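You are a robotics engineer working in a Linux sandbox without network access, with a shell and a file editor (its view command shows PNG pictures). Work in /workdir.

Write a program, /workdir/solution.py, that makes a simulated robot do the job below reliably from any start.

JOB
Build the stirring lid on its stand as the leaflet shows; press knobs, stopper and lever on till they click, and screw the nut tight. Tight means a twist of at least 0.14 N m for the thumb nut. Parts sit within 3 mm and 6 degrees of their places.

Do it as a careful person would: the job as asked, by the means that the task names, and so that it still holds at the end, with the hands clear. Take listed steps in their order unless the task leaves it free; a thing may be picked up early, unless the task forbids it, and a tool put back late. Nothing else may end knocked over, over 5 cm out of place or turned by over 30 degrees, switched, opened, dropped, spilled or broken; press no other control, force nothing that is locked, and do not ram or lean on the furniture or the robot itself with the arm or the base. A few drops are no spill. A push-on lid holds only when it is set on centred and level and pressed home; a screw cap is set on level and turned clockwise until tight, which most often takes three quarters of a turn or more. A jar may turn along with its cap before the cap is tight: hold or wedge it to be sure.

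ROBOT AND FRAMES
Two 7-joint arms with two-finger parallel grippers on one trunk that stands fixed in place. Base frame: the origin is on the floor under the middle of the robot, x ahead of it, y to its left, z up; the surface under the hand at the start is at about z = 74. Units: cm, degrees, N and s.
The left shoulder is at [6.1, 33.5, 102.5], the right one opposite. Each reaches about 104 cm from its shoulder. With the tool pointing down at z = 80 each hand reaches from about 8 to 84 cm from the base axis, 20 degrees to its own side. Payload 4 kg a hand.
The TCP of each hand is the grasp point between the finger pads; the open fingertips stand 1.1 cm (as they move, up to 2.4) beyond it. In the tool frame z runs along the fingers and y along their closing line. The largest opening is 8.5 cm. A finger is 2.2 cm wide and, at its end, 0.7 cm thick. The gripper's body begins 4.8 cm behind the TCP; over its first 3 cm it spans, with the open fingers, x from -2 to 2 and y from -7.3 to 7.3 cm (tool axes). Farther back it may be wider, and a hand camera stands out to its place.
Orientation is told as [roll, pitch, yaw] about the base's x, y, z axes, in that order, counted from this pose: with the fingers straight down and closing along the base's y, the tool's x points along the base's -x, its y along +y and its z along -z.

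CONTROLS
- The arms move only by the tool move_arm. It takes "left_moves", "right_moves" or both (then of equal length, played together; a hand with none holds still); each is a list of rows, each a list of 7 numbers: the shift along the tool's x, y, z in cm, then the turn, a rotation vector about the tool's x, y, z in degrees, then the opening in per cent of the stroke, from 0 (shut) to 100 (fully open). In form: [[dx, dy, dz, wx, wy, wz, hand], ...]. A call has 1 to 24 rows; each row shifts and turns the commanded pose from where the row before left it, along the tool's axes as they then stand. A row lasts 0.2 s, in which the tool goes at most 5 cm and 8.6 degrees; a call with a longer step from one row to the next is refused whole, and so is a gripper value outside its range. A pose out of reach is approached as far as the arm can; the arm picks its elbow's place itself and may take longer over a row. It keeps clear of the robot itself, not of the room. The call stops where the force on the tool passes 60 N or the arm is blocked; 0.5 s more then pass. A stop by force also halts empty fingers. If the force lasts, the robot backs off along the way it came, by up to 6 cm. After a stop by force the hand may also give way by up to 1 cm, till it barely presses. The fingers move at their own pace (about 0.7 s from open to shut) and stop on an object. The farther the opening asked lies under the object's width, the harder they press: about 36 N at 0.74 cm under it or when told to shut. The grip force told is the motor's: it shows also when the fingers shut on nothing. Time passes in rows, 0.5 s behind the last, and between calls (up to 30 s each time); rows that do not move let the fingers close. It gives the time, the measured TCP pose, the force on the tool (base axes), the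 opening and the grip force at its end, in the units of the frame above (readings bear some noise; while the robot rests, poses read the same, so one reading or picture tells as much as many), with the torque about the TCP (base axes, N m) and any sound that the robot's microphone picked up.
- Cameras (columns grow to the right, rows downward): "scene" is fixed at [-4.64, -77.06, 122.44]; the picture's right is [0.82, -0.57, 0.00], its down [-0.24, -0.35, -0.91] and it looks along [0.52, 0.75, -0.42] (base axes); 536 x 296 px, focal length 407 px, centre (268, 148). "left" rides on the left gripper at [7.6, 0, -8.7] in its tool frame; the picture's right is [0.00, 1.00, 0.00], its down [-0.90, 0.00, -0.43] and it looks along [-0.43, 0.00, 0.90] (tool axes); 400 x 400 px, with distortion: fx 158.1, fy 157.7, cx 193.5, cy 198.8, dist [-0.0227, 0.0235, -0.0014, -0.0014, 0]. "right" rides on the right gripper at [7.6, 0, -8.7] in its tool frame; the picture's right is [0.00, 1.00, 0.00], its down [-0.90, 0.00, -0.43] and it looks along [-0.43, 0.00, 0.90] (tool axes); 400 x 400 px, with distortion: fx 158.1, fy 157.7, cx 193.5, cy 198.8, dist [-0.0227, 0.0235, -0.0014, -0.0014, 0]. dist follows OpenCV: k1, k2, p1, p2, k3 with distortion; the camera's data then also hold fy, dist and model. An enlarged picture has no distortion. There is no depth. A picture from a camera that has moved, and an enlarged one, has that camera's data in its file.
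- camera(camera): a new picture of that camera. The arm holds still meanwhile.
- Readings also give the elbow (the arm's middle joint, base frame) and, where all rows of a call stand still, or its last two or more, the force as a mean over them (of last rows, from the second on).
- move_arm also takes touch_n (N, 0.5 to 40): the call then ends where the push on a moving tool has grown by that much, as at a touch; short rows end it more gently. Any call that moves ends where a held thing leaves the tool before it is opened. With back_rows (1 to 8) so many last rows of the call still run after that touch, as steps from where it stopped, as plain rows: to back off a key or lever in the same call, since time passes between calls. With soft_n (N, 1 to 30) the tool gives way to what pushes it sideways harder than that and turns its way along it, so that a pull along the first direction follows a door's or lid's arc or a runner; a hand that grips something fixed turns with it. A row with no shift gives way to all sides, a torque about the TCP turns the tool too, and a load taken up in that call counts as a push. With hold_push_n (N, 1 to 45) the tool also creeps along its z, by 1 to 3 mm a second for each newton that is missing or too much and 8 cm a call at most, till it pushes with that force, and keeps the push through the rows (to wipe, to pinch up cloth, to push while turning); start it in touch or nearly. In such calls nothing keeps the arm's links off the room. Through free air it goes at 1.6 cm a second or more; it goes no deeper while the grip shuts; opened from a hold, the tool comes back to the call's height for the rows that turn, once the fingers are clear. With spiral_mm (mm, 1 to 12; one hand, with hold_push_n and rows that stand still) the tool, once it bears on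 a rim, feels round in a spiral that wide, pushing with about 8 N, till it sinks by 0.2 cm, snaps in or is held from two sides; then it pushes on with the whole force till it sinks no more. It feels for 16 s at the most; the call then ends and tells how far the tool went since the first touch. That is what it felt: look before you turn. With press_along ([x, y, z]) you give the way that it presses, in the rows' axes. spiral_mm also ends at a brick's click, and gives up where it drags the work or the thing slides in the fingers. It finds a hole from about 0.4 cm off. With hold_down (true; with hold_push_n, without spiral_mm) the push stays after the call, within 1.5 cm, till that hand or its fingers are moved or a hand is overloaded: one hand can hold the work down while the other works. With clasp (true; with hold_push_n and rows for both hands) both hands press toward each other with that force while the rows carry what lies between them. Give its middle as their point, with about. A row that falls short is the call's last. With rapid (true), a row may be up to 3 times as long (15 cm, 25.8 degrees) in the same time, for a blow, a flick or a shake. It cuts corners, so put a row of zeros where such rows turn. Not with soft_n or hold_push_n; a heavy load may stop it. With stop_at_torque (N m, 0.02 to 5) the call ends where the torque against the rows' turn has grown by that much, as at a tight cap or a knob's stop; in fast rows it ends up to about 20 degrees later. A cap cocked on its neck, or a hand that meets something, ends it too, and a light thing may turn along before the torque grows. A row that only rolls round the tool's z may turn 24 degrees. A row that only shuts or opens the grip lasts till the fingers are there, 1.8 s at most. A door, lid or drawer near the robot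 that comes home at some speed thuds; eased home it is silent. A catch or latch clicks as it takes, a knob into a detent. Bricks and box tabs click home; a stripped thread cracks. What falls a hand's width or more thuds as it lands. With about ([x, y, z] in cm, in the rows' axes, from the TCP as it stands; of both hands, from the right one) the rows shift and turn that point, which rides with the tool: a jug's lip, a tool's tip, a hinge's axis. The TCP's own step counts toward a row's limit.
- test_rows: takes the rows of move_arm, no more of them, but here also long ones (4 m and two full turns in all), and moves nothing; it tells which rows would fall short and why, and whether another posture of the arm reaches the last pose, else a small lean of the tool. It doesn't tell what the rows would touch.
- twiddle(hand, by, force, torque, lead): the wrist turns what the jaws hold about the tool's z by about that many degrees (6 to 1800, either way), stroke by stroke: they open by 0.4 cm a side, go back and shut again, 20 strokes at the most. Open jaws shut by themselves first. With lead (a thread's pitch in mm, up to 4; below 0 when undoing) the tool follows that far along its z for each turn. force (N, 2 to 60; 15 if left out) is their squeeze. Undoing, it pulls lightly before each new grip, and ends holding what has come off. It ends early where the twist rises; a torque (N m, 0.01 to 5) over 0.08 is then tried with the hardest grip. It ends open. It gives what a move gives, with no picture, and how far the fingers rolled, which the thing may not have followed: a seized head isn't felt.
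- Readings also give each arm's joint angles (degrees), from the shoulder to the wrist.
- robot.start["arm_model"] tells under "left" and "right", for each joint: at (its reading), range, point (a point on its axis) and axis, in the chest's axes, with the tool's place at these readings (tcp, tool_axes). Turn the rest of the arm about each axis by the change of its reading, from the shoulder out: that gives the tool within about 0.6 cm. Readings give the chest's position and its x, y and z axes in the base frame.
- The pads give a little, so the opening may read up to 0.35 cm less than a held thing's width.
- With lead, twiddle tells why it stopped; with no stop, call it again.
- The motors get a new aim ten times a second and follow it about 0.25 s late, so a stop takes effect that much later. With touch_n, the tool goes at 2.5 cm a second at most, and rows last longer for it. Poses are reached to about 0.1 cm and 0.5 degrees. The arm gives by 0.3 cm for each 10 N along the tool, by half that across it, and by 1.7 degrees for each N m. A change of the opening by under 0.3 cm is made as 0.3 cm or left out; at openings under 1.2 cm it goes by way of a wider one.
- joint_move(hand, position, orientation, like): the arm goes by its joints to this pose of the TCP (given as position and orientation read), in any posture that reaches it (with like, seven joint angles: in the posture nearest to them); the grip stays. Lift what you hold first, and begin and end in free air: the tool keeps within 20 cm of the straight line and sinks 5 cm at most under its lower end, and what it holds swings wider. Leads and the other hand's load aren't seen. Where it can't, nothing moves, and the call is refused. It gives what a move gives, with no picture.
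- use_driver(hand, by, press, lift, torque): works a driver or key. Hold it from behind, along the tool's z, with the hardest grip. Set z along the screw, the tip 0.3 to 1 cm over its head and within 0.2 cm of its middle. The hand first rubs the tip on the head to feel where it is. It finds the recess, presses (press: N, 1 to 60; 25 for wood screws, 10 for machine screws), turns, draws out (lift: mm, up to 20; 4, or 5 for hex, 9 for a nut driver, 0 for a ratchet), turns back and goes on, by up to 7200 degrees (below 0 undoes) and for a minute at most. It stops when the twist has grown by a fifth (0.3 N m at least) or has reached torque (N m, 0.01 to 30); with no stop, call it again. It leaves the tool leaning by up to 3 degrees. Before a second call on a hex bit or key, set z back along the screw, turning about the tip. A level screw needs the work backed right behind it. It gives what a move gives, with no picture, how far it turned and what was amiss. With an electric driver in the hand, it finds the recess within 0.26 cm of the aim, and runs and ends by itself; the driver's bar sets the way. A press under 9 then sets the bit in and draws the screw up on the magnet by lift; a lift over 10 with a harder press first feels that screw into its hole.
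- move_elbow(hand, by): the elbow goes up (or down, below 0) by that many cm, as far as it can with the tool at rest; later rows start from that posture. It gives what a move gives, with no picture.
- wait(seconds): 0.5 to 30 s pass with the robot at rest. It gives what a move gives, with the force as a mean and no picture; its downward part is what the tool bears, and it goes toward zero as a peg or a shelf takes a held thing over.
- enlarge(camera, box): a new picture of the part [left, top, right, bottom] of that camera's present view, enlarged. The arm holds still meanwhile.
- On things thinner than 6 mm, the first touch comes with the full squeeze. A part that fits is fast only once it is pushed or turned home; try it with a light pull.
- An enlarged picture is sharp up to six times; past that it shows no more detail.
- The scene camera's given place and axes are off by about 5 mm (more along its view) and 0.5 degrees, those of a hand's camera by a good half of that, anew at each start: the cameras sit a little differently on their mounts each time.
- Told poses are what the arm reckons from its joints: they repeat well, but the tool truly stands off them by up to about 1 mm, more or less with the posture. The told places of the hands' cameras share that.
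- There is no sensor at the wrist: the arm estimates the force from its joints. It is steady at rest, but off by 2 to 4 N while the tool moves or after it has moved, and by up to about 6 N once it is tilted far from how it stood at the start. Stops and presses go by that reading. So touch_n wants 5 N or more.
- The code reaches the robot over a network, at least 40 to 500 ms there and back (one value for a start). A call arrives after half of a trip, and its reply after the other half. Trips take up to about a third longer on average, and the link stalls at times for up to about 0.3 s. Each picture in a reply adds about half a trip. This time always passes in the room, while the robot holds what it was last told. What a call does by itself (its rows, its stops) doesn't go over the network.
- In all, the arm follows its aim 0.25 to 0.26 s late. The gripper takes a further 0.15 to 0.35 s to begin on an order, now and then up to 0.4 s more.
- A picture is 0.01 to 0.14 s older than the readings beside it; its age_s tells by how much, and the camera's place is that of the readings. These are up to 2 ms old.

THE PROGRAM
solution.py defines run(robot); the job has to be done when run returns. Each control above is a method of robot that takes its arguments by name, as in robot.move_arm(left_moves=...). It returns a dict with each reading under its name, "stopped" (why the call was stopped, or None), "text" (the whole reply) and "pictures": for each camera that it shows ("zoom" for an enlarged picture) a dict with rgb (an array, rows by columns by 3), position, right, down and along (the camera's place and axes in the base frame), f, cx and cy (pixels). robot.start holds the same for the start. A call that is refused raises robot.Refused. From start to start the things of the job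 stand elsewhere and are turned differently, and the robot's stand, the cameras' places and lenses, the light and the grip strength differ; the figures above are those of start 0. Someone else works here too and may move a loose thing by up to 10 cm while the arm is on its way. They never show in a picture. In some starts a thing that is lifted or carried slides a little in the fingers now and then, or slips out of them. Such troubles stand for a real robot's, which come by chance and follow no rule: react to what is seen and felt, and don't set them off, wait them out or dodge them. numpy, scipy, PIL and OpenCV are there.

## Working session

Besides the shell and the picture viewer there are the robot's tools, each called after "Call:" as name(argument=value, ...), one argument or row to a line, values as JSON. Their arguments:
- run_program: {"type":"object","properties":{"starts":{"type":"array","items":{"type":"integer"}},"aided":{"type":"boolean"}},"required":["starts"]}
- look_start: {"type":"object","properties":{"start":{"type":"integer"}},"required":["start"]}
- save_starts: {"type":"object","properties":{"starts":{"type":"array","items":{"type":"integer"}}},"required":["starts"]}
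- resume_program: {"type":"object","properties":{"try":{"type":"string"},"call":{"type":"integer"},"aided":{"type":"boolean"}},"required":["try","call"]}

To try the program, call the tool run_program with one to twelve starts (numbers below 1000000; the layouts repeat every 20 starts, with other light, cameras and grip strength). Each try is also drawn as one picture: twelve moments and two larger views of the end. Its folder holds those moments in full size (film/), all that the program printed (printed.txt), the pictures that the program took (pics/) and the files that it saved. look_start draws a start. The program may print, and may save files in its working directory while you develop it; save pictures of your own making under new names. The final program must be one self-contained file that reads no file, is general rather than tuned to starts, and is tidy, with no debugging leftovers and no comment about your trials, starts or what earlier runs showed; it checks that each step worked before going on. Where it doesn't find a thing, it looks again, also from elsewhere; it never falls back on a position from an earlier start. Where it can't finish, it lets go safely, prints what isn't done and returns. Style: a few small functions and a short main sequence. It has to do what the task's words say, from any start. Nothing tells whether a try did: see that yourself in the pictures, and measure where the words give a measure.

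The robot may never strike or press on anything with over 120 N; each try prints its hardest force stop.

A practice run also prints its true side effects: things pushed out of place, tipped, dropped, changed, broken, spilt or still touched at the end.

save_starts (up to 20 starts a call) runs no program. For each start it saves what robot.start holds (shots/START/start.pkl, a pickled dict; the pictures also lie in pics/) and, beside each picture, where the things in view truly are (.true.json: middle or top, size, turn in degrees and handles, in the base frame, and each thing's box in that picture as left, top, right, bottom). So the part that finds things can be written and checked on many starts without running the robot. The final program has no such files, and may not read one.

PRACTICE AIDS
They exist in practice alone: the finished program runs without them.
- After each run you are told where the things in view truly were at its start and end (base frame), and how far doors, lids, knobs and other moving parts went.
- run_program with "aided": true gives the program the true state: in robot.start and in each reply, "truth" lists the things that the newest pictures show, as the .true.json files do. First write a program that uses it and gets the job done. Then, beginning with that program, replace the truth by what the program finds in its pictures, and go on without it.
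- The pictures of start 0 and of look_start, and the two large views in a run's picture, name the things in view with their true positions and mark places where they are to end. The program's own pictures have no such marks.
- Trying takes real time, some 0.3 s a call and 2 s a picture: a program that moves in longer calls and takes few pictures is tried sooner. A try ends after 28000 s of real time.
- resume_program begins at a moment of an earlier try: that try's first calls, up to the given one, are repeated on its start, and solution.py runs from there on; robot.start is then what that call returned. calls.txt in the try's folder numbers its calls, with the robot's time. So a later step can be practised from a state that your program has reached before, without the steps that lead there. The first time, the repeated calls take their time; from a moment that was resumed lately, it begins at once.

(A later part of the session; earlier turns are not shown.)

```bash
cd /workdir && cat src/a_geom.py src/b_shape.py src/c_view.py
```

```text
"""Builds the stirring lid on its stand, step by step as the leaflet shows.

Every part is found in the hand cameras by matching its shape, is stood upright where need be, is
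measured again in the fingers, is set in its place by feel, and is looked at once more when let go.
Lengths are in cm, angles in degrees, and poses are 4 x 4 matrices in the base frame.
"""
import collections
import contextlib
import functools
import itertools

import cv2
import numpy as np
from scipy.spatial import ConvexHull
from scipy.spatial.transform import Rotation

X, Y, Z = np.eye(3)
IDENTITY = np.eye(4)


class Trouble(Exception):
    """A step did not work as it should."""


class Refusal(Trouble):
    """The robot would not do what it was asked."""


# ------------------------------------------------------------------------------------------ poses

def shift(x=0.0, y=0.0, z=0.0):
    return placed(IDENTITY, (x, y, z))


def turn(axis, degrees=1.0):
    pose = IDENTITY.copy()
    pose[:3, :3] = cv2.Rodrigues(np.radians(degrees) * np.asarray(axis, float))[0]
    return pose


def frame(x, y, z, origin):
    pose = np.eye(4)
    pose[:3] = np.column_stack([x, y, z, origin])
    return pose


def inverse(pose):
    back = pose.T.copy()
    back[:3, 3], back[3, :3] = -pose[:3, 3] @ pose[:3, :3], 0
    return back


def apply(pose, points):
    return np.asarray(points, float) @ pose[:3, :3].T + pose[:3, 3]


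def placed(pose, origin):
    """The same orientation at another place."""
    pose = pose.copy()
    pose[:3, 3] = origin
    return pose


def about(point, rotation):
    """The motion that turns things about a point."""
    return shift(*point) @ rotation @ shift(*-point)


def unit(vector):
    return vector / np.maximum(np.linalg.norm(vector, axis=-1, keepdims=True), 1e-12)


def angle(a, b):
    return np.degrees(np.arccos(np.clip(unit(a) @ unit(b), -1, 1)))


def swing(a, b):
    """The least turn that takes direction a to direction b."""
    axis = np.cross(a, b)
    if np.linalg.norm(axis) < 1e-9:
        axis = np.cross(a, [0.3, 0.5, 0.8])
    return turn(unit(axis), angle(a, b))


def difference(a, b):
    """Shift and rotation vector from pose a to pose b, in the axes of a."""
    step = inverse(a) @ b
    return np.r_[step[:3, 3], Rotation.from_matrix(step[:3, :3]).as_rotvec(degrees=True)]


def stepped(pose, step):
    return pose @ placed(turn(step[3:]), step[:3])


def distance(a, b):
    return np.linalg.norm(a[:3, 3] - b[:3, 3])


def heading(vector):
    return np.degrees(np.arctan2(vector[1], vector[0]))


def wrapped(degrees, period=360.0):
    return (degrees + period / 2) % period - period / 2


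# ----------------------------------------------------------------------------------------- shapes

class Piece:
    """A convex solid of one colour, lofted through counter-clockwise rings from the bottom up."""

    def __init__(self, colour, rings):
        self.colour, self.rings = colour, np.asarray(rings, float)
        self.corners = self.rings.reshape(-1, 3)
        around = np.roll(self.rings, -1, axis=1) - self.rings
        sides = unit(np.cross(around[:-1] + around[1:], np.diff(self.rings, axis=0)))
        cap = np.broadcast_to(unit(np.cross(around[0, 0], around[0, 1])), sides[:1].shape)
        faces = np.concatenate([-cap, sides, cap])
        normals = np.vstack([-cap[0, :1], sides.reshape(-1, 3), cap[0, :1]])
        anchors = np.vstack([self.rings[0, :1], self.rings[:-1].reshape(-1, 3), self.rings[-1, :1]])
        self.planes = np.column_stack([normals, (normals * anchors).sum(axis=1)])
        level = np.concatenate([self.rings, around, faces[:-1], faces[1:]], axis=2)
        rising = np.concatenate([self.rings[:-1], np.diff(self.rings, axis=0), np.roll(sides, 1, axis=1), sides], axis=2)
        self.edges = np.concatenate([level, rising]).reshape(-1, 4, 3)

    def holds(self, points, margin=0.0):
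        return (points @ self.planes[:, :3].T < self.planes[:, 3] + margin).all(axis=-1)

    def moved(self, pose):
        return Piece(self.colour, apply(pose, self.rings))


def lathe(colour, *profile, at=(0, 0), sides=32):
    """A solid of revolution through (radius, height) pairs."""
    around = np.linspace(0, 2 * np.pi, sides, endpoint=False)
    return Piece(colour, [np.column_stack([at[0] + radius * np.cos(around), at[1] + radius * np.sin(around),
                                           np.full(sides, height)]) for radius, height in profile])


def rod(colour, radius, bottom, top, at=(0, 0), sides=32):
    return lathe(colour, (radius, bottom), (radius, top), at=at, sides=sides)


def prism(colour, outline, bottom, top):
    return Piece(colour, [[(*corner, height) for corner in outline] for height in (bottom, top)])


def block(colour, xs, ys, zs, bevel=0.0):
    (left, right), (near, far), (bottom, top) = sorted(xs), sorted(ys), zs
    levels = [(bevel, bottom), (0, bottom + bevel), (0, top - bevel), (bevel, top)] if bevel else [(0, bottom), (0, top)]
    return Piece(colour, [[(left + cut, near + cut, z), (right - cut, near + cut, z),
                           (right - cut, far - cut, z), (left + cut, far - cut, z)] for cut, z in levels])


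def beam(colour, start, end, width, bottom, top):
    start, end = np.array(start, float), np.array(end, float)
    across = unit(end - start)[::-1] * [-1, 1] * width / 2
    return prism(colour, [start - across, end - across, end + across, start + across], bottom, top)


def hoop(colour, inner, outer, bottom, top, sides=24):
    rays = [np.array([np.cos(a), np.sin(a)]) for a in np.linspace(0, 2 * np.pi, sides + 1)]
    return [prism(colour, [inner * a, outer * a, outer * b, inner * b], bottom, top) for a, b in zip(rays, rays[1:])]


class Shape:
    """A rigid thing made of convex pieces, with points spread along the edges of the coloured ones."""

    def __init__(self, pieces, spacing=0.15, creases=True, sheen=0.0):
        self.pieces, self.creases, self.sheen = pieces, creases, sheen
        self.corners = np.vstack([piece.corners for piece in pieces])
        self.middle = (self.corners.min(axis=0) + self.corners.max(axis=0)) / 2
        self.radius = np.linalg.norm(self.corners - self.middle, axis=1).max()
        self.planes = np.vstack([piece.planes for piece in pieces])
        self.first_plane = np.cumsum([0] + [len(piece.planes) for piece in pieces[:-1]])
        self.first_corner = np.cumsum([0] + [len(piece.corners) for piece in pieces[:-1]])
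        self.colours = np.array([piece.colour for piece in pieces])
        edges = np.vstack([piece.edges for piece in pieces])
        counts = np.maximum(np.round(np.linalg.norm(edges[:, 1], axis=1) / spacing), 1).astype(int)
        colours = np.repeat(np.repeat(self.colours, [len(piece.edges) for piece in pieces]), counts)
        along = np.concatenate([(np.arange(count) + 0.5) / count for count in counts])
        edges = np.repeat(edges, counts, axis=0)
        self.skin = edges[:, 0] + along[:, None] * edges[:, 1]
        self.points, self.point_colours, edges = (values[colours != ""] for values in (self.skin, colours, edges))
        self.tangents, self.faces = unit(edges[:, 1]), edges[:, 2:]
        self.sharp = (self.faces[:, 0] * self.faces[:, 1]).sum(axis=1) < 0.6

    def entries(self, eye, points):
        """How far toward each point a ray from the eye enters each piece (1 is at the point)."""
        rate = (points - eye) @ self.planes[:, :3].T
        with np.errstate(divide="ignore", invalid="ignore"):
            cross = (self.planes[:, 3] - self.planes[:, :3] @ eye) / rate
        enter = np.maximum.reduceat(np.where(rate < 0, cross, 0), self.first_plane, axis=1)
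        leave = np.minimum.reduceat(np.where(rate >= 0, cross, np.inf), self.first_plane, axis=1)
        return np.where(leave > enter, enter, np.inf)

    def outline(self, eye):
        """The edge points seen from the eye, the way out across each, and whether it bounds or creases a colour."""
        sight = unit(self.points - eye)
        facing = -(self.faces * sight[:, None]).sum(axis=2)
        shown = facing > self.sheen * self.sharp[:, None]
        index = np.flatnonzero((shown[:, 0] != shown[:, 1]) | (shown[:, 0] & self.sharp & (facing.min(axis=1) > 0.1)))
        facing, shown, faces = facing[index], shown[index], self.faces[index]
        folded = facing.min(axis=1) > 0
        outward = unit(np.cross(sight[index], self.tangents[index]))
        outward *= np.where((outward * faces[np.arange(len(index)), facing.argmin(axis=1)]).sum(axis=1) < 0, -1, 1)[:, None]
        entries = self.entries(eye, self.points[index] + 0.04 * np.where(folded[:, None], faces.sum(axis=1), outward))
        gap = (entries.min(axis=1) - 1) * np.linalg.norm(self.points[index] - eye, axis=1)
        on_itself = np.isfinite(gap) & ~folded & (self.colours[entries.argmin(axis=1)] == self.point_colours[index])
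        bounds, creases = ~shown.all(axis=1) & ~on_itself, (folded | on_itself) & self.creases
        clear = (gap > 0.25 * ~folded) & (bounds | creases)
        return index[clear], outward[clear], bounds[clear], creases[clear]


def fingertip(width):
    """How far the fingertips stand beyond the TCP at an opening."""
    return np.sqrt(5.715 ** 2 - (width / 2 - 0.55) ** 2) - 3.266


@functools.cache
def fingers(width):
    """The fingers in the tool frame: two pads with rounded ends, each with a wider part behind it."""
    arc = np.radians(np.arange(0, 91, 18))
    corner = np.column_stack([0.6 + 0.5 * np.cos(arc), 0.5 * np.sin(arc) - 0.5])
    pad = prism("dark", [(1.1, -3.75), *corner, *corner[::-1] * [-1, 1], (-1.1, -3.75)], -0.65, 0)
    back = Piece("", [block("", (-1.1, 1.1), (-5.0, -0.9), (-1.4, 0)).rings[0],
                      block("", (-0.75, 0.75), (-5.0, -0.3), (-0.65, 0)).rings[0]])
    sides = [turn(Z, yaw) @ shift(0, width / 2, fingertip(width)) @ turn(X, 90) for yaw in (0, 180)]
    return Shape([piece.moved(side) for side in sides for piece in (pad, back)], 0.1, creases=False)

# ----------------------------------------------------------------------------------------- seeing

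def ramp(value, none, full):
    return np.clip((value - none) / (full - none), 0, 1)


def tint(name, red, blue, light, glare):
    """How much pixels look like a colour, from log(red / green), log(blue / green), relative brightness and glare."""
    warmth = red - blue
    if name == "blue":
        return ramp(-warmth, 0.35, 0.7)
    if name == "green":
        return ramp(-red, 0.1, 0.35) * ramp(-blue, 0.0, 0.2)
    if name == "red":
        return ramp(red + blue, 0.15, 0.5) * ramp(red, 0.3, 0.55)
    if name == "orange":
        return ramp(warmth, 0.65, 0.9) * ramp(red + blue / 3, 0.0, 0.1) * ramp(-blue - red / 2, 0.0, 0.15)
    if name in ("yellow", "brass", "gold coil"):
        return np.maximum(ramp(-blue - 1.6 * red, 0.05, 0.25) * ramp(red, -0.15, -0.05), glare * (name == "brass"))
    if name == "wood":
        return ramp(warmth, 0.35, 0.6)
    if name in ("white", "steel", "steel coil"):
        return ramp(abs(warmth) - 0.1 * (name == "steel"), 0.3, 0.1) * ramp(light, -1.0, 0.1)
    if name == "slate":
        return ramp(warmth, 0.1, -0.1) * ramp(light, 0.5, 0.2)
    return ramp(warmth, 0.3, 0.05) * ramp(light, 0.1, -0.3)


class View:
    """A picture with the place of its camera."""

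    def __init__(self, picture, arm):
        self.rgb = picture["rgb"]
        self.smooth = cv2.GaussianBlur(self.rgb.astype(np.float32), (0, 0), 0.8)
        self.arm, self.told_tool, self.width = arm, arm.told, arm.width
        self.told = frame(picture["right"], picture["down"], picture["along"], picture["position"])
        self.focal = picture["f"]
        self.centre = np.array([picture["cx"], picture["cy"]])
        self.tints = {}

    @property
    def camera(self):
        return self.told @ self.arm.mount

    @property
    def tool(self):
        return self.told_tool @ self.arm.skew

    def project(self, points):
        seen = apply(inverse(self.camera), points)
        return self.centre + self.focal * seen[..., :2] / np.maximum(seen[..., 2:], 1e-3)

    def scale(self, point):
        """Pixels to a cm at a point."""
        return self.focal / max(apply(inverse(self.camera), point)[2], 1.0)

    def ray(self, pixel):
        return self.camera[:3, :3] @ unit(np.r_[pixel - self.centre, self.focal])

    def shows(self, points, blockers=(), through_fingers=False):
        """Which points are in the picture, hidden neither by the fingers nor by the blockers."""
        pixels = self.project(points)
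        shown = ((pixels > 4) & (pixels < np.array(self.rgb.shape[1::-1]) - 5)).all(axis=-1)
        eye = self.camera[:3, 3]
        rays = unit(points - eye)
        for shape, pose in [*blockers] + [(fingers(self.width), self.tool)] * (not through_fingers):
            near = shown & (np.linalg.norm(np.cross(rays, apply(pose, shape.middle) - eye), axis=1) < shape.radius)
            if near.any():
                back = inverse(pose)
                shown[near] = shape.entries(apply(back, eye), apply(back, points[near])).min(axis=1) > 0.998
        return shown

    def likeness(self, colour):
        if colour not in self.tints:
            self.tints = dict(list(self.tints.items())[-2:])
            red, green, blue = cv2.split(cv2.log(self.smooth * np.float32(self.arm.balance) + 6))
            light = (red + green + blue) / 3
            found = tint(colour, red - green, blue - green, light - np.median(light[::4, ::4]),
                         ramp(self.smooth[..., 1], 235, 250))
            if colour.endswith("coil"):
                size = 2 * int(self.focal / 120) + 3
                found = cv2.morphologyEx(found, cv2.MORPH_CLOSE, cv2.getStructuringElement(cv2.MORPH_ELLIPSE, (size, size)))
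            self.tints[colour] = cv2.GaussianBlur(found, (0, 0), 0.8)
        return self.tints[colour]


def sample(image, pixels):
    return cv2.remap(image, pixels.astype(np.float32), None, cv2.INTER_LINEAR, borderMode=cv2.BORDER_REPLICATE)


def find_edges(shape, pose, view, reach, blockers=()):
    """Looks across the outline for the picture's edges: model points, pixels, normals and strengths."""
    eye = view.camera[:3, 3]
    index, outward, bounds, creases = shape.outline(apply(inverse(pose), eye))
    points = apply(pose, shape.points[index])
    keep = view.shows(points, blockers, shape is fingers(view.width))
    index, outward, bounds, creases, points = (values[keep] for values in (index, outward, bounds, creases, points))
    pixels = view.project(points)
    if not len(index):
        return np.zeros((0, 3)), pixels, pixels, np.zeros(0)
    normals = unit(view.project(points + 0.01 * shape.tangents[index] @ pose[:3, :3].T) - pixels)[:, ::-1] * [1, -1]
    normals *= np.sign(((view.project(points + 0.01 * outward @ pose[:3, :3].T) - pixels) * normals).sum(axis=1))[:, None]
    reach = max(reach * view.scale(points.mean(axis=0)), 2.5)
    steps = np.arange(-int(reach) - 4, int(reach) + 5)
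    across = pixels[:, None] + steps[:, None] * normals[:, None]
    like = np.zeros(across.shape[:2])
    for colour in set(shape.point_colours[index]):
        mine = shape.point_colours[index] == colour
        like[mine] = sample(view.likeness(colour), across[mine])
    beside = 1.2 * normals[:, None, ::-1] * [1, -1]
    profile = sum(sample(view.smooth, across + side * beside) for side in (-1, 0, 1)) / 3
    slope = np.linalg.norm(profile[:, 4:-2] - profile[:, 2:-4], axis=2)
    drop = np.clip(like[:, :-6] + like[:, 1:-5] - like[:, 5:-1] - like[:, 6:], 0, None) / 2
    drop = drop * bounds[:, None] + 0.45 * np.sqrt(like[:, :-6] * like[:, 6:]) * creases[:, None]
    if shape.point_colours[index[0]].endswith("coil"):
        slope = 60 * np.clip(like[:, 2:-4] - like[:, 4:-2], 0, None)
    score = np.sqrt(slope) * drop * np.exp(-0.5 * (steps[3:-3] / reach) ** 2)
    peaks = (slope[:, 1:-1] >= slope[:, :-2]) & (slope[:, 1:-1] > slope[:, 2:])
    rows, best = np.arange(len(index)), (score[:, 1:-1] * peaks).argmax(axis=1) + 1
    before, peak, after = (slope[rows, best + side] for side in (-1, 0, 1))
    offset = steps[3:-3][best] + np.clip(0.5 * (before - after) / np.minimum(before - 2 * peak + after, -1e-6), -1, 1)
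    strength = ramp(drop[rows, best], 0.05, 0.4) * ramp(peak, 2, 8) * peaks[rows, best - 1]
    return shape.points[index], pixels + offset[:, None] * normals, normals, strength


def settle(misses, weights, tolerances, step, spread):
    """Robust least squares: the step that brings the misses to nothing, held near zero within the spread."""
    for _ in range(4):
        now = misses(step)
        slopes = np.column_stack([(misses(step + 0.01 * way) - now) / 0.01 for way in np.eye(len(step))])
        trust = weights / (1 + (now / tolerances) ** 2) ** 2
        normal = slopes.T @ (trust[:, None] * slopes) + np.diag(spread ** -2.0)
        step = step - np.linalg.solve(normal, slopes.T @ (trust * now) + step / spread ** 2)
    return step


def adjust(sightings, place, spread, reach, blockers=(), step=None):
    """Finds the step for which place(step) lays each (shape, view) on the picture's edges, and the share that agrees."""
    step = np.zeros(len(spread)) if step is None else step
    scales = [view.scale(apply(pose, shape.middle)) for (shape, view), pose in zip(sightings, place(step))]

    def misses(step):
        return np.concatenate([((view.project(apply(pose, points)) - pixels) * normals).sum(axis=1)
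                               for (_, view), pose, (points, pixels, normals, _) in zip(sightings, place(step), edges)])

    for span in (reach, reach * 0.6, reach * 0.35, 0.1, 0.06):
        edges = [find_edges(shape, pose, view, span, blockers) for (shape, view), pose in zip(sightings, place(step))]
        counts = [len(edge[3]) for edge in edges]
        if sum(counts) < 8:
            return step, 0.0
        strength = np.concatenate([edge[3] for edge in edges])
        tolerances = np.maximum(0.6 * span * np.repeat(scales, counts), 1.0)
        step = settle(misses, strength * 60 / np.maximum(np.repeat(counts, counts), 40), tolerances, step, np.array(spread))
    return step, float(np.mean(strength * (abs(misses(step)) < 1.5 * tolerances)))


FREE = (1.0, 1.0, 1.0, 15.0, 15.0, 15.0)
LEVEL = (1.0, 1.0, 1.0, 0.01, 0.01, 15.0)
SLIDING = (1.0, 1.0, 0.001, 0.01, 0.01, 15.0)


def fit(shape, pose, views, spread=FREE, pivot=None, reach=0.4, blockers=()):
    """Moves a shape, within a spread in a pivot's axes, onto the pictures; gives the pose and the share that agrees."""
    pivot = shift(*apply(pose, shape.middle)) if pivot is None else pivot
    local = inverse(pivot) @ pose

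    def place(step):
        """The arm's own errors let each picture stand off a little by itself."""
        pose = stepped(pivot, step[:6]) @ local
        return [shift(*view.told[:3, :2] @ own) @ pose for view, own in zip(views, step[6:].reshape(-1, 2))]

    play = [0.05 if len(views) > 1 else 0.001] * 2 * len(views)
    step, share = adjust([(shape, view) for view in views], place, [*spread, *play], reach, blockers)
    return stepped(pivot, step[:6]) @ local, share


def refit(shape, pose, views, spread, pivot=None, blockers=()):
    """Fits a shape close to where it should be, unless a place farther off agrees clearly better."""
    near, far = (fit(shape, pose, views, spread, pivot, reach, blockers) for reach in (0.12, 0.4))
    return far if far[1] > near[1] + 0.15 else near


def stencil(shape, pose, eye, density, half):
    """Weights that add up how a colour fills a shape's silhouette, less how it fills the rim round it."""
    middle, rays = apply(pose, shape.middle), apply(pose, shape.corners) - eye
    shadow = (eye + rays * (middle[2] - eye[2]) / rays[:, 2:] - middle)[:, :2]
    corners = (16 * (half + density * shadow)).astype(np.int32)
    mask, rim = np.zeros((2 * half + 1,) * 2, np.uint8), 2 * max(int(0.3 * density), 2) + 1
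    for piece, pixels in zip(shape.pieces, np.split(corners, shape.first_corner[1:])):
        if piece.colour == shape.colours[0]:
            cv2.fillConvexPoly(mask, cv2.convexHull(pixels), 1, cv2.LINE_8, 4)
    band = cv2.dilate(mask, cv2.getStructuringElement(cv2.MORPH_ELLIPSE, (rim, rim))) - mask
    return (mask / max(mask.sum(), 1) - band / max(band.sum(), 1)).astype(np.float32)


def match(shape, turns, middle, views, slack):
    """Slides a shape's silhouettes over the pictures, laid flat at its height; gives (score, pose) pairs, the best first."""
    span = 1.3 * shape.radius + 0.5
    density = min(40 / span, 16)
    half, room = int(span * density), int(slack * density)
    ticks = np.arange(-half - room, half + room + 1) / density
    ground = middle + np.stack(np.meshgrid(ticks, ticks, 0), axis=-1)[:, :, 0]
    flat = [(view.camera[:3, 3], sample(view.likeness(shape.colours[0]), view.project(ground))) for view in views]
    found = []
    for pose in turns:
        pose = placed(pose, middle - pose[:3, :3] @ shape.middle)
        normal, pull, total = 0.001 * np.eye(3), 0.001 * middle, 0.0
        for eye, like in flat:
            _, score, _, spot = cv2.minMaxLoc(cv2.matchTemplate(like, stencil(shape, pose, eye, density, half), cv2.TM_CCORR))
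            ray = unit(ground[spot[1] + half, spot[0] + half] - eye)
            across = np.eye(3) - np.outer(ray, ray)
            normal, pull, total = normal + across, pull + across @ eye, total + score
        found.append((total / len(views), shift(*(np.linalg.solve(normal, pull) - middle)) @ pose))
    return sorted(found, key=lambda pair: -pair[0])
```

```bash
cd /workdir && cat src/d_arm.py src/e_parts.py
```

```text
# ------------------------------------------------------------------------------------------- arms

STROKE = 8.5
DOWN = np.diag([-1.0, 1.0, -1.0, 1.0])
CAMERA = frame(Y, [-0.9026, 0, -0.4304], [-0.4304, 0, 0.9026], [7.6, 0, -8.7])


class Kinematics:
    """Postures of a seven-joint arm, from the robot's own model of it."""

    def __init__(self, model, chest, outward):
        self.points = np.array(model["point"]) + chest
        self.axes = np.array(model["axis"])
        self.at = np.array(model["at"])
        self.range = np.array(model["range"])
        self.tool = frame(*model["tool_axes"], np.array(model["tcp"]) + chest)
        self.outward = outward
        straight = self.links(np.zeros(7))
        axes = np.array([link[:3, :3] @ axis for link, axis in zip(straight, self.axes)])
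        self.signs = np.sign(np.where(np.arange(7) % 2, axes[:, 1], axes[:, 2]))
        self.straight_tool = (straight[-1] @ self.tool)[:3, :3]
        self.shoulder = np.r_[self.points[0, :2], self.points[1, 2]]
        ends = [self.shoulder, self.points[3], self.points[5], self.tool[:3, 3]]
        self.lengths = np.linalg.norm(np.diff(ends, axis=0), axis=1)

    def links(self, joints):
        moves = [about(point, turn(unit(axis), change)) for point, axis, change in zip(self.points, self.axes, joints - self.at)]
        return list(itertools.accumulate(moves, np.matmul))

    def pose(self, joints):
        return self.links(joints)[-1] @ self.tool

    def follow(self, joints, tool):
        """The posture that an arm comes to when it goes from some joint angles straight to a pose."""
        for _ in range(4):
            now = self.pose(joints)
            rates = np.column_stack([difference(now, self.pose(joints + way)) for way in np.eye(7)])
            joints = joints + np.linalg.lstsq(rates, difference(now, tool), rcond=0.01)[0]
        return joints

    def postures(self, tool):
        """The elbow-up postures that reach a pose, and how awkward each is."""
        upper, fore, hand = self.lengths
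        wrist = tool[:3, 3] - hand * tool[:3, 2]
        span = np.linalg.norm(wrist - self.shoulder)
        crowded = np.linalg.norm(wrist - [self.shoulder * [1, -1, 1], [-3, 0, 112]], axis=1).min() < 15
        if crowded or not (1.0 + abs(upper - fore) < span < upper + fore - 1.5 and -25 < wrist[1] * self.outward < 52):
            return np.zeros((0, 7)), np.zeros(0)
        along = unit(wrist - self.shoulder)
        side = unit(np.cross(Z, along))
        foot = (span ** 2 + upper ** 2 - fore ** 2) / (2 * span)
        swivel = np.arange(-30.0, 51.0, 5.0)
        out = (np.outer(np.cos(np.radians(swivel)), np.cross(along, side))
               + np.outer(np.sin(np.radians(swivel)), side * self.outward))
        elbow = foot * along + np.sqrt(upper ** 2 - foot ** 2) * out
        z = unit(elbow)
        y = unit(np.cross(z, span * along - elbow))
        arm = np.stack([np.cross(y, z), y, z], axis=2)
        bend = angle(elbow[0], span * along - elbow[0])
        hand = (arm @ turn(Y, bend)[:3, :3]).transpose(0, 2, 1) @ tool[:3, :3] @ self.straight_tool.T
        joints = self.signs * np.column_stack([euler_zyz(arm), np.full(len(z), bend), euler_zyz(hand)])
        room = np.minimum(joints - self.range[:, 0], self.range[:, 1] - joints)
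        room = np.column_stack([room + [0, 0, 0, 3, 0, 0, 0], abs(joints[:, 5]) - 8])
        cost = (np.clip(1 - room / 25, 0, None) ** 2).sum(axis=1) * 3 + ((swivel - 5) / 40) ** 2
        sideways = (self.shoulder + elbow)[:, 1] * self.outward
        good = (room.min(axis=1) > 7) & (sideways < 50) & (sideways > -8)
        return joints[good], cost[good]


def euler_zyz(turns):
    return np.degrees(np.column_stack([np.arctan2(turns[:, 1, 2], turns[:, 0, 2]),
                                       np.arccos(np.clip(turns[:, 2, 2], -1, 1)),
                                       np.arctan2(turns[:, 2, 1], -turns[:, 2, 0])]))


class Arm:
    """One arm with its gripper and its camera."""

    def __init__(self, robot, side, readings):
        self.robot, self.side, self.readings = robot, side, readings
        self.outward = 1 if side == "left" else -1
        self.kinematics = Kinematics(robot.start["arm_model"][side], robot.start["chest position"], self.outward)
        self.opening = STROKE
        self.mount, self.skew, self.balance = IDENTITY, IDENTITY, np.ones(3)
        self.held, self.hold, self.gripped = None, None, 0.0
        self.clicks, self.shunned = 0, []

    def reading(self, name):
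        return np.array(self.readings[f"{self.side}_{name}"])

    @property
    def told(self):
        tool = np.eye(4)
        tool[:3, :3] = Rotation.from_euler("xyz", self.reading("orientation"), degrees=True).as_matrix()
        return placed(tool @ DOWN, self.reading("position"))

    @property
    def pose(self):
        return self.told @ self.skew

    @property
    def width(self):
        return float(self.reading("gripper_width"))

    def call(self, name, **arguments):
        try:
            reply = getattr(self.robot, name)(**arguments)
        except self.robot.Refused as refusal:
            raise Refusal(f"the robot refused a move: {refusal}") from None
        self.readings.update(reply)
        self.clicks += "snap" in reply["text"]
        if self.held and "left the tool" in (reply["stopped"] or ""):
            raise Trouble(f"the {self.release().kind.name} slipped out of the fingers")
        return reply

    def release(self):
        """Notes that the part in the fingers is held no more."""
        thing, self.held = self.held, None
        thing.pose = self.pose @ self.hold
        return thing

    def rows(self, steps, **options):
        """Plays steps of the tool; gives the last reply."""
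        rows = [[*map(float, step), 100 * self.opening / STROKE] for step in steps]
        for first in range(0, len(rows), 24):
            reply = self.call("move_arm", **{f"{self.side}_moves": rows[first:first + 24]}, **options)
            if reply["stopped"]:
                break
        return reply

    def move(self, *goals, pace=4.0, **options):
        """Goes in straight lines, at most `pace` cm a row, and comes to rest at each goal."""
        steps, now = [], self.told
        for goal in goals:
            start, whole = now, difference(now, goal @ inverse(self.skew))
            count = int(max(np.linalg.norm(whole[:3]) / pace, np.linalg.norm(whole[3:]) / 8.0)) + 1
            for done in range(1, count + 1):
                after = stepped(start, whole * done / count)
                steps.append(difference(now, after))
                now = after
            steps.append(np.zeros(6))
        return self.rows(steps, **options)

    def grip(self, opening):
        self.opening = float(np.clip(opening, 0, STROKE))
        return self.rows([np.zeros(6)])

    def posture(self, tool):
        """The best posture for a pose and its cost, or None if the pose is out of reach."""
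        joints, cost = self.kinematics.postures(tool)
        if not len(joints) or any(distance(tool, pose) < 4 and abs(tool - pose)[:3, :3].max() < 0.3 for pose in self.shunned):
            return None
        cost = cost + (((joints - self.reading("joint angles")) / 200) ** 2).sum(axis=1)
        return joints[cost.argmin()], cost.min()

    def swing_to(self, tool, joints):
        angles = Rotation.from_matrix((tool @ DOWN)[:3, :3]).as_euler("xyz", degrees=True)
        return self.call("joint_move", hand=self.side, position=tool[:3, 3].tolist(),
                         orientation=angles.tolist(), like=joints.tolist())

    def look(self, point, radius):
        """An enlarged picture of what lies within the radius of a point."""
        seen = apply(inverse(self.told @ CAMERA @ self.mount), point)
        slope = seen[:2] / seen[2]
        half = np.clip(158 * radius / seen[2] * np.sqrt(1 + slope @ slope), 33, 199)
        middle = np.clip([193.5, 198.8] + 158 * slope, half, 400 - half)
        return View(self.picture(*(middle - half), *(middle + half)), self)

    def panorama(self):
        """One sharp picture of all that lies ahead of the fingers, put together from enlarged ones."""
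        whole, focal, centre = np.zeros((800, 1160, 3), np.uint8), 495.0, np.array([580.0, 600.0])
        for left, top in itertools.product((0, 128, 256), (0, 128)):
            tile = self.picture(left, top, left + 136, top + 136)
            zoom = focal / tile["f"]
            onto = np.column_stack([zoom * np.eye(2), centre - zoom * np.array([tile["cx"], tile["cy"]])])
            cv2.warpAffine(tile["rgb"], onto, whole.shape[1::-1], whole, borderMode=cv2.BORDER_TRANSPARENT)
        return View({**tile, "rgb": whole, "f": focal, "cx": centre[0], "cy": centre[1]}, self)

    def picture(self, *box):
        return self.call("enlarge", camera=self.side, box=[int(round(edge)) for edge in box])["pictures"]["zoom"]



# ------------------------------------------------------------------------------------------ parts

class Kind:
    """What is known of a sort of thing: its shape, its symmetry, how it may lie and where to hold it.

    A grip is (middle, closing axis, width, half sizes of the touched patch); the first is the best.
    `rests` are the tilts in which it lies on a flat top, upright first; `leans` are others it may have.
    `hole` says that only a blind hole in its underside tells its two ends apart.
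    """

    def __init__(self, name, shape, spins=1, flips=False, rests=(), leans=(), grips=(), hole=False, stands=()):
        self.name, self.shape, self.grips, self.hole = name, shape, grips, hole
        self.round = spins > 4
        self.rests, self.leans = [np.eye(4), *rests], list(leans)
        self.stands = stands or self.rests
        self.flip = shift(z=shape.corners[:, 2].max() + shape.corners[:, 2].min()) @ turn(X, 180)
        self.symmetries = np.array([turn(Z, 360 * spin / spins) @ flip for spin in range(spins)
                                    for flip in [np.eye(4), self.flip][:1 + flips]])

    def nearest(self, pose, other):
        """Of all poses that look like one pose, that which is turned least from another."""
        alike = pose @ self.symmetries
        pose = alike[(alike[:, :3, :3] * other[:3, :3]).sum(axis=(1, 2)).argmax()]
        return pose @ turn(Z, difference(pose, other)[5] * self.round)


def turned(name, pieces, width, band, flips=False, hole=False, **looks):
    """A round part, held by a band of its side or from end to end."""
    shape = Shape(pieces, 0.1, **looks)
    height, (low, high) = 2 * shape.middle[2], band
    return Kind(name, shape, 24, flips, hole=hole, rests=[turn(Y, tilt) for tilt in (90, 180)[:2 - flips]],
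                leans=[turn(Y, tilt) for tilt in (45, 135)[:2 - flips]],
                stands=[turn(Y, tilt) for tilt in ((0, 15, 30, 90) if width > 1.3 * height else (0, 90))],
                grips=[((0, 0, (low + high) / 2), Y, width, (0, 0, (high - low) / 2)),
                       ((0, 0, height / 2), Z, height, (width / 4, width / 4, 0))])


def pin(colour, radius, bottom, top, at=(0, 0)):
    return lathe(colour, (radius, bottom), (radius, top - 0.12), (radius - 0.08, top), at=at, sides=16)


def radial_grips(height, width, half):
    return [((0, 0, height), turn(Z, yaw)[:3, 1], width, (0, 0, half)) for yaw in range(0, 180, 30)]


PAIR = (-1, 1)
SIDES = [turn(X, 90), turn(X, -90), turn(X, 180)]
KNOB_PINS = [(3.0, 3.8), (-3.0, 3.8), (-3.0, -3.8), (3.0, -3.8)]

STAND = Kind("stand", Shape([
    block("slate", (-7.24, 9.72), (-6.98, 6.98), (0, 1.0), 0.06), *hoop("white", 5.02, 5.75, 8.13, 8.15),
    *[block("yellow", (6.3, 7.28), (1.24 * side, 1.8 * side), (8.15, 8.9)) for side in PAIR],
    block("", (6.3, 7.28), (-1.8, 1.8), (1.0, 8.15)), rod("", 1.0, 1.0, 2.9, sides=12),
    *[block("", (2.3 * side, 3.3 * side), (-0.8, 0.8), (1.0, 4.2)) for side in PAIR],
    *[rod("", 0.3, 1.0, 7.6, (3.8 * x, 3.8 * y), 8) for x in PAIR for y in PAIR]], 0.4, creases=False))
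SMALL_BOARD = Kind("board of small parts", Shape([
    block("wood", (-10.95, 10.95), (-10.95, 10.95), (0, 1.2), 0.05), rod("dark", 0.75, 1.2, 1.95, (3.46, -7.8), 16),
    *[rod("", 0.25, 1.2, 2.05, (-7.53, y), 12) for y in (-7.8, -2.6, 2.6, 7.8)],
    rod("", 0.36, 1.2, 2.4, (-2.03, 2.6), 12), rod("", 0.26, 1.2, 2.25, (-2.03, -2.6), 12),
    block("", (1.96, 4.96), (7.2, 8.4), (1.2, 1.9)), block("", (7.77, 9.15), (-5, -4), (1.2, 2.4))], 0.5, creases=False))
LARGE_BOARD = Kind("board of large parts", Shape([
    block("wood", (-12.7, 12.7), (-11.45, 11.45), (0, 1.2), 0.05), rod("dark", 0.88, 1.2, 3.25, (7.7, -4.97), 16),
    *[block("", (5.0, 10.4), (y - 0.3, y + 0.3), (1.2, 2.0)) for y in (3.45, 8.25)]], 0.5, creases=False))
LEAFLET = Kind("leaflet", Shape([block("white", (0, 0.3), (-21.3, 21.3), (z, z + 2)).moved(turn(Y, 29))
                                 for z in range(0, 34, 2)], 1.5, creases=False))

PADDLE = Kind("paddle", Shape([
    block("steel", (-3.58, 3.58), (-0.15, 0.15), (2.35, 5.2), 0.05), rod("steel", 0.6, 2.4, 5.7, sides=16),
    lathe("steel", (0.4, 12.6), (0.4, 13.3), (0.3, 13.5), sides=16), rod("", 0.39, 0, 12.7, sides=16)], 0.15, sheen=0.3),
    spins=2, leans=[turn(X, 90)], grips=radial_grips(11.6, 0.8, 1.5))
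LID = Kind("lid", Shape([
    rod("white", 5.9, 0.7, 1.3, sides=48), block("white", (5.7, 11.2), (-1.1, 1.1), (0.8, 1.8), 0.1),
    rod("white", 1.1, 1.2, 2.1), rod("white", 0.7, 1.2, 2.1, (0, 3.6), 24), rod("", 4.95, 0, 0.7),
    *[pin("white", 0.3, 1.2, 2.3, at) for at in KNOB_PINS], pin("white", 0.35, 1.2, 2.5, (4.6, 0)),
    pin("white", 0.25, 1.7, 2.8, (9.2, 0)), block("dark", (-5.2, -3.2), (-1, 1), (1.89, 1.9)),
    block("", (-5.7, -2.5), (-1.5, 1.5), (1.2, 1.5)),
    *[block("", (-5.75, -2.45), (1.5 * side, 1.78 * side), (1.2, 2.3)) for side in PAIR],
    *[block("", (1.55 * side - 4.1, 1.75 * side - 4.1), (-1.4, 1.4), (1.2, 2.1)) for side in PAIR]], 0.2),
    grips=radial_grips(1.7, 2.2, 0.4) + [((9.8, 0, 1.3), Y, 2.2, (1.0, 0, 0.4))])
KNOB = turned("knob", [lathe("blue", (0.79, 0.53), (0.79, 1.73), (0.58, 1.95)), rod("blue", 0.755, 0, 0.7)],
              1.5, (0.2, 1.75), hole=True)
STOPPER = turned("stopper", [lathe("white", (0.655, 0.75), (0.655, 2.07), (0.53, 2.18)),
                             lathe("white", (0.29, 0), (0.38, 0.16), (0.38, 0.75))], 1.3, (0.8, 2.05))
SHUTTER = Kind("shutter", Shape([
    block("dark", (-1.5, 1.5), (-1.4, 1.4), (0, 0.3)), block("dark", (-0.83, 0.83), (-0.58, 0.58), (0.2, 1.6)),
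    pin("dark", 0.24, 1.5, 2.5)], 0.12), spins=2, leans=[turn(axis, tilt) for axis in (X, Y) for tilt in (60, 120)],
    grips=[((0, 0, 1.0), Y, 1.2, (0.8, 0, 0.55)), ((0, 0, 1.0), X, 1.7, (0, 0.55, 0.55))])
SHORT_SPRING = turned("short spring", [rod("gold coil", 0.46, 0.02, 1.13)], 1.0, (0.05, 1.1), flips=True, creases=False)
LEVER = Kind("lever", Shape([
    rod("red", 0.8, 0, 2.2), pin("red", 0.245, 2.1, 3.0), block("red", (0.5, 2.37), (-0.69, 0.69), (1.21, 2.08), 0.06),
    block("red", (2.25, 5.78), (-0.88, 0.88), (1.84, 2.38), 0.06)], 0.15),
    rests=[turn(Y, 20.3), *SIDES[:2]], leans=SIDES[2:], stands=[turn(Y, 10), *SIDES[:2]],
    grips=[((0, 0, 1.2), Y, 1.6, (0, 0, 0.95)), ((2.5, 0, 1.8), X, 6.6, (0, 0.3, 0.5))])
SEAL = turned("seal", [rod("orange", 0.96, 0, 0.8)], 1.9, (0, 0.8), flips=True)
LONG_SPRING = turned("long spring", [rod("steel coil", 0.64, 0.08, 1.72), rod("", 0.1, 0, 1.8, sides=4)],
                     1.4, (0.1, 1.7), flips=True, creases=False)
LINK = Kind("link frame", Shape([
    *[rod("yellow", 0.66, 0, 0.7, (4.35 * end, 0), 24) for end in PAIR],
    *[beam("yellow", (3.95 * x, 0.41 * y), (2.2 * x, 1.9 * y), 0.38, 0, 0.68) for x in PAIR for y in PAIR],
    *[beam("yellow", (-2.2, 1.9 * y), (2.2, 1.9 * y), 0.38, 0, 0.68) for y in PAIR]], 0.25),
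    spins=2, flips=True, leans=SIDES[:1], grips=[((0, 0, 0.35), Y, 4.2, (1.5, 0, 0.35))])
WASHER = turned("washer", [rod("brass", 1.06, 0, 0.4)], 2.1, (0, 0.4), flips=True, sheen=0.55)
BAR = Kind("drive bar", Shape([
    rod("green", 0.9, 0, 1.0), block("green", (-2.96, 2.96), (-0.37, 0.37), (0.01, 0.99))], 0.15),
    spins=2, flips=True, leans=SIDES[:1],
    grips=[((0, 0, 0.5), Y, 1.8, (0, 0, 0.5)), ((0, 0, 0.5), X, 6.0, (0, 0.35, 0.45))])
NUT = turned("thumb nut", [lathe("dark", (1.19, 0), (1.22, 1.5), (0.85, 1.68))], 2.4, (0.1, 1.5), hole=True, sheen=0.55)

FIXTURES = [STAND, SMALL_BOARD, LARGE_BOARD, LEAFLET]
PLAINEST_FIRST = [LID, LINK, PADDLE, LEVER, BAR, KNOB, SEAL, WASHER, SHUTTER, NUT, STOPPER, LONG_SPRING, SHORT_SPRING]

Seat = collections.namedtuple("Seat", "kind base pose lead click", defaults=[False])
SEATS = [
    Seat(PADDLE, STAND, shift(z=1.0), 1.9),
    Seat(LID, STAND, shift(z=7.48), 7.0),
    *[Seat(KNOB, LID, shift(*at, 1.3), 1.0, click=True) for at in KNOB_PINS],
    Seat(STOPPER, LID, shift(0, 3.6, 1.35), 0.75, click=True),
    Seat(SHUTTER, LID, shift(-4.1, 0, 1.9), 0.4),
    Seat(SHORT_SPRING, LID, shift(9.2, 0, 1.8), 1.0),
    Seat(LEVER, LID, shift(4.6, 0, 1.3), 1.2, click=True),
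    Seat(SEAL, LID, shift(z=2.1), 4.9),
    Seat(LONG_SPRING, LID, shift(z=2.9), 4.1),
    Seat(LINK, LID, shift(0.25, 0, 3.5), 0.9),
    Seat(WASHER, LID, shift(z=4.7), 2.3),
    Seat(BAR, LID, shift(z=5.1), 1.9),
    Seat(NUT, LID, shift(z=6.1), 0.9)]


class Thing:
    """A thing on the table and where it was last seen."""

    def __init__(self, kind, pose=None):
        self.kind, self.shape, self.pose = kind, kind.shape, pose
        self.fitted = False

    @property
    def middle(self):
        return apply(self.pose, self.shape.middle)


def hand_boxes(width):
    """Boxes round the gripper in the tool frame: the fingertips, the knuckles, and all that is behind them."""
    half, tip = width / 2, fingertip(width)
    tips = [((-1.1, half, tip - 3.75), (1.1, half + 0.68, tip)), ((-0.8, half, tip - 3.75), (0.8, half + 1.35, tip - 0.45))]
    knuckles = [((-1.95, half + 0.3, tip - 7.0), (1.95, half + 3.3, tip - 3.7))]
    rest = [((-2.0, 0, -10.0), (2.0, 7.3, -4.5)), ((-5.2, 0, -13.0), (3.8, 3.8, -7.9)), ((3.8, 0, -11.7), (10.2, 2.0, -7.9)),
            ((-4.5, 0, -17.0), (8.3, 4.5, -13.0)), ((-4.7, 0, -37.0), (4.7, 4.7, -17.0))]
    return np.array(tips), np.array(knuckles), np.array(rest)


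@functools.cache
def hand_points(width):
    """Points over the surfaces of the fingertips, of the knuckles and of the rest of the hand."""
    def cover(boxes, spacing):
        found = []
        for low, high in boxes:
            axes = [np.linspace(a, b, int((b - a) / spacing) + 2) for a, b in zip(low, high)]
            grid = np.stack(np.meshgrid(*axes), axis=-1).reshape(-1, 3)
            found.append(grid[((grid == low) | (grid == high)).any(axis=1)])
        return np.vstack(found + [points * [1, -1, 1] for points in found])

    return [cover(boxes, spacing) for boxes, spacing in zip(hand_boxes(width), (0.45, 0.9, 2.2))]


class Relief:
    """How high things stand over each spot of the table, as they are and widened by three margins."""

    CORNER, CELL, SIZE = np.array([5.0, -90.0]), 0.1, (1900, 950)
    EXACT, TIGHT, EASY, LOOSE = range(4)

    def __init__(self, things, table):
        exact = np.full(self.SIZE, table, np.float32)
        pieces = [apply(thing.pose, piece.corners) for thing in things for piece in thing.shape.pieces]
        for corners in sorted(pieces, key=lambda corners: corners[:, 2].max()):
            cells = (16 * (corners[:, :2] - self.CORNER) / self.CELL).astype(np.int32)
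            cv2.fillConvexPoly(exact, cv2.convexHull(cells), float(corners[:, 2].max()), cv2.LINE_4, 4)
        discs = [cv2.getStructuringElement(cv2.MORPH_ELLIPSE, (size, size)) for size in (3, 9)]
        self.maps = [exact, *[cv2.dilate(exact, disc) for disc in discs], cv2.dilate(exact, np.ones((23, 23)))]

    def height(self, points, margin):
        cells = np.rint((points[..., :2] - self.CORNER) / self.CELL).astype(int)
        return self.maps[margin][np.clip(cells[..., 1], 0, self.SIZE[0] - 1), np.clip(cells[..., 0], 0, self.SIZE[1] - 1)]

    def gaps(self, tools, points, margin):
        """For each pose of the tool, how far the lowest of its points is above what lies under it."""
        spread = points @ tools[:, :3, :3].transpose(0, 2, 1) + tools[:, None, :3, 3]
        return (spread[..., 2] - self.height(spread, margin)).min(axis=1)
```

```bash
cd /workdir && cat src/f_find.py src/g_move.py
```

```text
# ---------------------------------------------------------------------------------- telling things

CROSS = 0.5 * np.array([0 * X, X, -X, Y, -Y])


def candidates(kind, views, level, blockers=()):
    """Places where the pictures show a patch of a kind's colour and about its size."""
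    own = np.vstack([piece.corners for piece in kind.shape.pieces if piece.colour == kind.shape.colours[0]])
    radius = np.sort(np.ptp(own, axis=0))[1] / 2
    found = []
    for view in views:
        eye = view.camera[:3, 3]
        shrink = min(4 * (eye[2] - level) / (radius * view.focal), 1.0)
        like = cv2.resize(view.likeness(kind.shape.colours[0]), None, fx=shrink, fy=shrink, interpolation=cv2.INTER_AREA)
        blob = cv2.GaussianBlur(like, (0, 0), 2.5) - cv2.GaussianBlur(like, (0, 0), 6.0)
        for row, column in np.argwhere((blob == cv2.dilate(blob, np.ones((7, 7)))) & (blob > 0.06)):
            ray = view.ray((np.array([column, row]) + 0.5) / shrink - 0.5)
            point = eye + ray * (level - eye[2]) / ray[2]
            if ray[2] < -0.4 and view.shows(point + CROSS, blockers).sum() > 3:
                found.append((blob[row, column], point))
    places = []
    for _, point in sorted(found, key=lambda pair: -pair[0]):
        if all(np.linalg.norm(point - other) > max(radius, 1.0) for other in places):
            places.append(point)
    return places


def attitudes(kind, tilt):
    """A tilt turned to every heading that makes a difference."""
    if kind.round and abs(tilt[2, 2]) > 0.99:
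        return [tilt]
    return [turn(Z, yaw) @ tilt for yaw in range(0, 360, 15 if kind.shape.radius < 4 else 6)]


def hole_shows(kind, pose, views, blockers):
    """Evidence that the end which the pose takes for the underside has the hole; the other end is evenly lit."""
    disc = [radius * turn(Z, yaw)[:3, 0] for radius in (0.18, 0.31, 0.4, 0.47) for yaw in range(0, 360, 20)]
    evidence = 0.0
    for view, (sign, end) in itertools.product(views, ((1, pose), (-1, pose @ kind.flip))):
        points = apply(end, np.multiply(disc, kind.shape.corners[:, 0].max()))
        if angle(view.camera[:3, 3] - end[:3, 3], -end[:3, 2]) < 57 and view.shows(points, blockers).all():
            shades = np.log(sample(view.smooth, view.project(points)[None]).sum(axis=2) + 10)
            evidence += sign * np.clip(shades.std() - 0.23, -0.15, 0.15)
    return evidence


def seated(kind, pose, views, relief, blockers):
    """Fits a thing without changing its tilt, set down on the top that it is nearest to."""
    pose, _ = fit(kind.shape, pose, views, LEVEL, reach=0.5, blockers=blockers)
    corners = apply(pose, kind.shape.corners)
    foot = corners[:, 2].min()
    drops = relief.height(corners[corners[:, 2] < foot + 0.05], Relief.EXACT) - foot
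    drop = drops[abs(drops).argmin()]
    if abs(drop) > 0.35:
        return pose, fit(kind.shape, pose, views, LEVEL, reach=0.2, blockers=blockers)[1] - 0.15
    return fit(kind.shape, shift(z=drop) @ pose, views, SLIDING, reach=0.2, blockers=blockers)


def distinct(ranks, count):
    """The best few of some scored poses that are turned well away from one another."""
    chosen = []
    for score, pose in ranks:
        if len(chosen) < count and all(np.linalg.norm(difference(pose, other)[3:]) > 40 for _, other in chosen):
            chosen.append((score, pose))
    return chosen


def stripes(views, point):
    """How much fine texture the pictures show at a point, which tells a steel coil from a white stopper."""
    ticks = np.arange(-0.42, 0.43, 0.06)
    grid = np.stack(np.meshgrid(ticks, ticks, 0), axis=-1)[:, :, 0]
    shades = [np.log(sample(view.smooth, view.project(point + grid @ view.camera[:3, :3].T)).sum(axis=2) + 10) for view in views]
    return np.mean([np.std(shade - cv2.GaussianBlur(shade, (0, 0), 2)) for shade in shades])


def recognise(kind, middle, views, relief, blockers):
    """The likeliest pose of a thing of this kind near a point, and how well it explains the pictures."""
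    slack = 1.5 + 2 * np.linalg.norm((kind.shape.pieces[0].corners.mean(axis=0) - kind.shape.middle)[:2])
    ranked = [match(kind.shape, attitudes(kind, tilt), middle, views, slack) for tilt in kind.rests + kind.leans]
    best = max(ranks[0][0] for ranks in ranked)
    if best < 0.3:
        return ranked[0][0][1], 0.0
    tried = []
    for number, ranks in enumerate(ranked):
        for score, pose in distinct(ranks, 1 if kind.round else 4):
            if score < 0.85 * best:
                continue
            if number < len(kind.rests):
                tried.append(seated(kind, pose, views, relief, blockers))
            pose, share = fit(kind.shape, pose, views, blockers=blockers)
            tried.append((pose, share - 0.12))
    pose, share = max(tried, key=lambda pair: pair[1])
    if kind in (STOPPER, LONG_SPRING):
        share *= ramp(stripes(views, apply(pose, kind.shape.middle)), 0.18 if kind is STOPPER else 0.05, 0.11)
    return pose, share * ramp(best, 0.2, 0.6)


# ------------------------------------------------------------------------------------ moving about

TOOL_TURNS = np.array([turn(Z, yaw) @ turn(Y, pitch) @ DOWN for yaw in range(0, 360, 15) for pitch in (0, -15, 15, -30, 30)])


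class Bench:
    """The two arms, and what is known of the things on the table."""

    def __init__(self, robot):
        readings = dict(robot.start)
        self.arms = [Arm(robot, side, readings) for side in ("left", "right")]
        self.table, self.unseen = 74.0, 15.0
        self.things, self.reliefs = [], {}

    def seat_pose(self, seat):
        return self.one(seat.base).pose @ seat.pose

    def all(self, kind):
        return [thing for thing in self.things if thing.kind is kind]

    def one(self, kind):
        return self.all(kind)[0]

    def around(self, *without):
        return [thing for thing in self.things if thing.pose is not None and thing not in without]

    def loose(self):
        return [thing for thing in self.around() if thing.kind not in FIXTURES and not thing.fitted]

    def blockers(self, *without):
        held = [(arm.held.shape, arm.pose @ arm.hold) for arm in self.arms if arm.held and arm.held not in without]
        return [(thing.shape, thing.pose) for thing in self.around(*without)] + held

    def relief(self, *without):
        """The heights of all but some things; until the parts are known, room is kept for the tallest."""
        things = self.around(*without)
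        key = (self.table + self.unseen, *[thing.pose.tobytes() for thing in things])
        if key not in self.reliefs:
            self.reliefs = {key: Relief(things, key[0])}
        return self.reliefs[key]

    def headroom(self, arm, tools):
        """How far the hand and its load stay over everything, at each of some poses."""
        points = [*hand_points(round(arm.width, 1))]
        if arm.held:
            points.append(apply(arm.hold, arm.held.shape.corners[::3]))
        return self.relief().gaps(np.asarray(tools), np.vstack(points), Relief.LOOSE)


def raised(pose, height):
    return shift(z=height) @ pose


def park(bench, arm):
    home = np.array([38, 46 * arm.outward, bench.table + 38])
    if np.linalg.norm(arm.pose[:3, 3] - home) > 3:
        poses = [shift(*home) @ turn(Z, yaw) @ DOWN for yaw in range(0, 360, 20)]
        go(bench, arm, min(filter(arm.posture, poses), key=lambda pose: arm.posture(pose)[1]))


def travel(bench, arm, goal):
    """Brings a hand to a pose, with the other one out of the way."""
    for other in bench.arms:
        if other is not arm:
            park(bench, other)
    if not go(bench, arm, goal):
        park(bench, arm)
        if not go(bench, arm, goal):
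            arm.shunned.append(goal)
            raise Trouble("the hand does not get to a pose")


def go(bench, arm, goal, straight=False):
    """Rises as far as the way needs, crosses over, and comes straight down on the goal; tells if it got there."""
    now, final = arm.pose, arm.posture(goal)
    if final is None:
        return False
    cross = cross_straight if straight or abs(final[0] - arm.reading("joint angles")).max() < 35 else cross_by_joints
    lifts = [[(lift, raised(pose, lift)) for lift in (0, 1.5, 3, 5, 8, 11, 15, 20, 26)] for pose in (now, goal)]
    ends = [[(lift, pose) for lift, pose in end if bench.headroom(arm, [pose])[0] > 1.2 and (not lift or arm.posture(pose))]
            for end in lifts]
    for (_, up), (_, over) in sorted(itertools.product(*ends), key=lambda pair: pair[0][0] + pair[1][0]):
        if cross(bench, arm, up, over, goal):
            miss = difference(arm.pose, goal)
            return np.linalg.norm(miss[:3]) < 0.5 and np.linalg.norm(miss[3:]) < 3
    return False


def cross_straight(bench, arm, up, over, goal):
    way = difference(up, over)
    if bench.headroom(arm, [stepped(up, way * share) for share in np.linspace(0, 1, 30)]).min() < 1.0:
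        return False
    arm.move(*[corner for corner, end in ((up, arm.pose), (over, goal)) if distance(corner, end) > 0.2], goal)
    return True


def cross_by_joints(bench, arm, up, over, goal):
    first, last = arm.kinematics.follow(arm.reading("joint angles"), up), arm.posture(over)[0]
    room = bench.headroom(arm, [arm.kinematics.pose(joints) for joints in np.linspace(first, last, 40)])
    if room.min() < 1.0 or room[8:-8].min() < 2.0:
        return False
    if distance(arm.pose, up) > 0.2:
        arm.move(up)
    first = arm.reading("joint angles")
    stages = int((abs(last - first) / [45, 45, 45, 45, 45, 45, 110]).max()) + 1
    try:
        for joints in np.linspace(first, last, stages + 1)[1:-1]:
            arm.swing_to(arm.kinematics.pose(joints), joints)
        arm.swing_to(over, last)
        arm.move(goal)
    except Refusal:
        go(bench, arm, goal, straight=True)
    return True


def viewpoint(bench, arm, target, direction, span, yaw=None):
    """The handiest clear pose in which the camera looks at a target from a direction, or None."""
    direction = unit(np.array(direction, float))
    sights = -direction @ TOOL_TURNS[:, :3, :3]
    ahead, aside = np.degrees([np.arctan2(-sights[:, 0], sights[:, 2]), np.arcsin(sights[:, 1])])
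    options = []
    for tool in TOOL_TURNS[(ahead > -10) & (ahead < 27) & (abs(aside) < 35)]:
        turning = np.linalg.norm(difference(arm.pose, tool)[3:]) if yaw is None else abs(wrapped(heading(-tool[:3, 0]) - yaw))
        for extra in (0, 3, 6, 10):
            pose = placed(tool, target + (span + extra) * direction - tool[:3, :3] @ CAMERA[:3, 3])
            options.append((turning / 50 + angle(tool[:3, 2], -Z) / 25 + extra / 3, pose))
    best = np.inf, None
    for cost, pose in sorted(options, key=lambda option: option[0]):
        posture = cost < best[0] and bench.headroom(arm, [pose])[0] > 1.5 and arm.posture(pose)
        if posture and cost + posture[1] < best[0]:
            best = cost + posture[1], pose
    return best[1]


def look_from(bench, arm, target, radius, directions, span):
    """Pictures of a target from those of the directions that the hand can take."""
    views = []
    for direction in directions:
        pose = viewpoint(bench, arm, target, direction, span)
        if pose is not None:
            with contextlib.suppress(Trouble):
                travel(bench, arm, pose)
                views.append(arm.look(target, radius))
    return views
```

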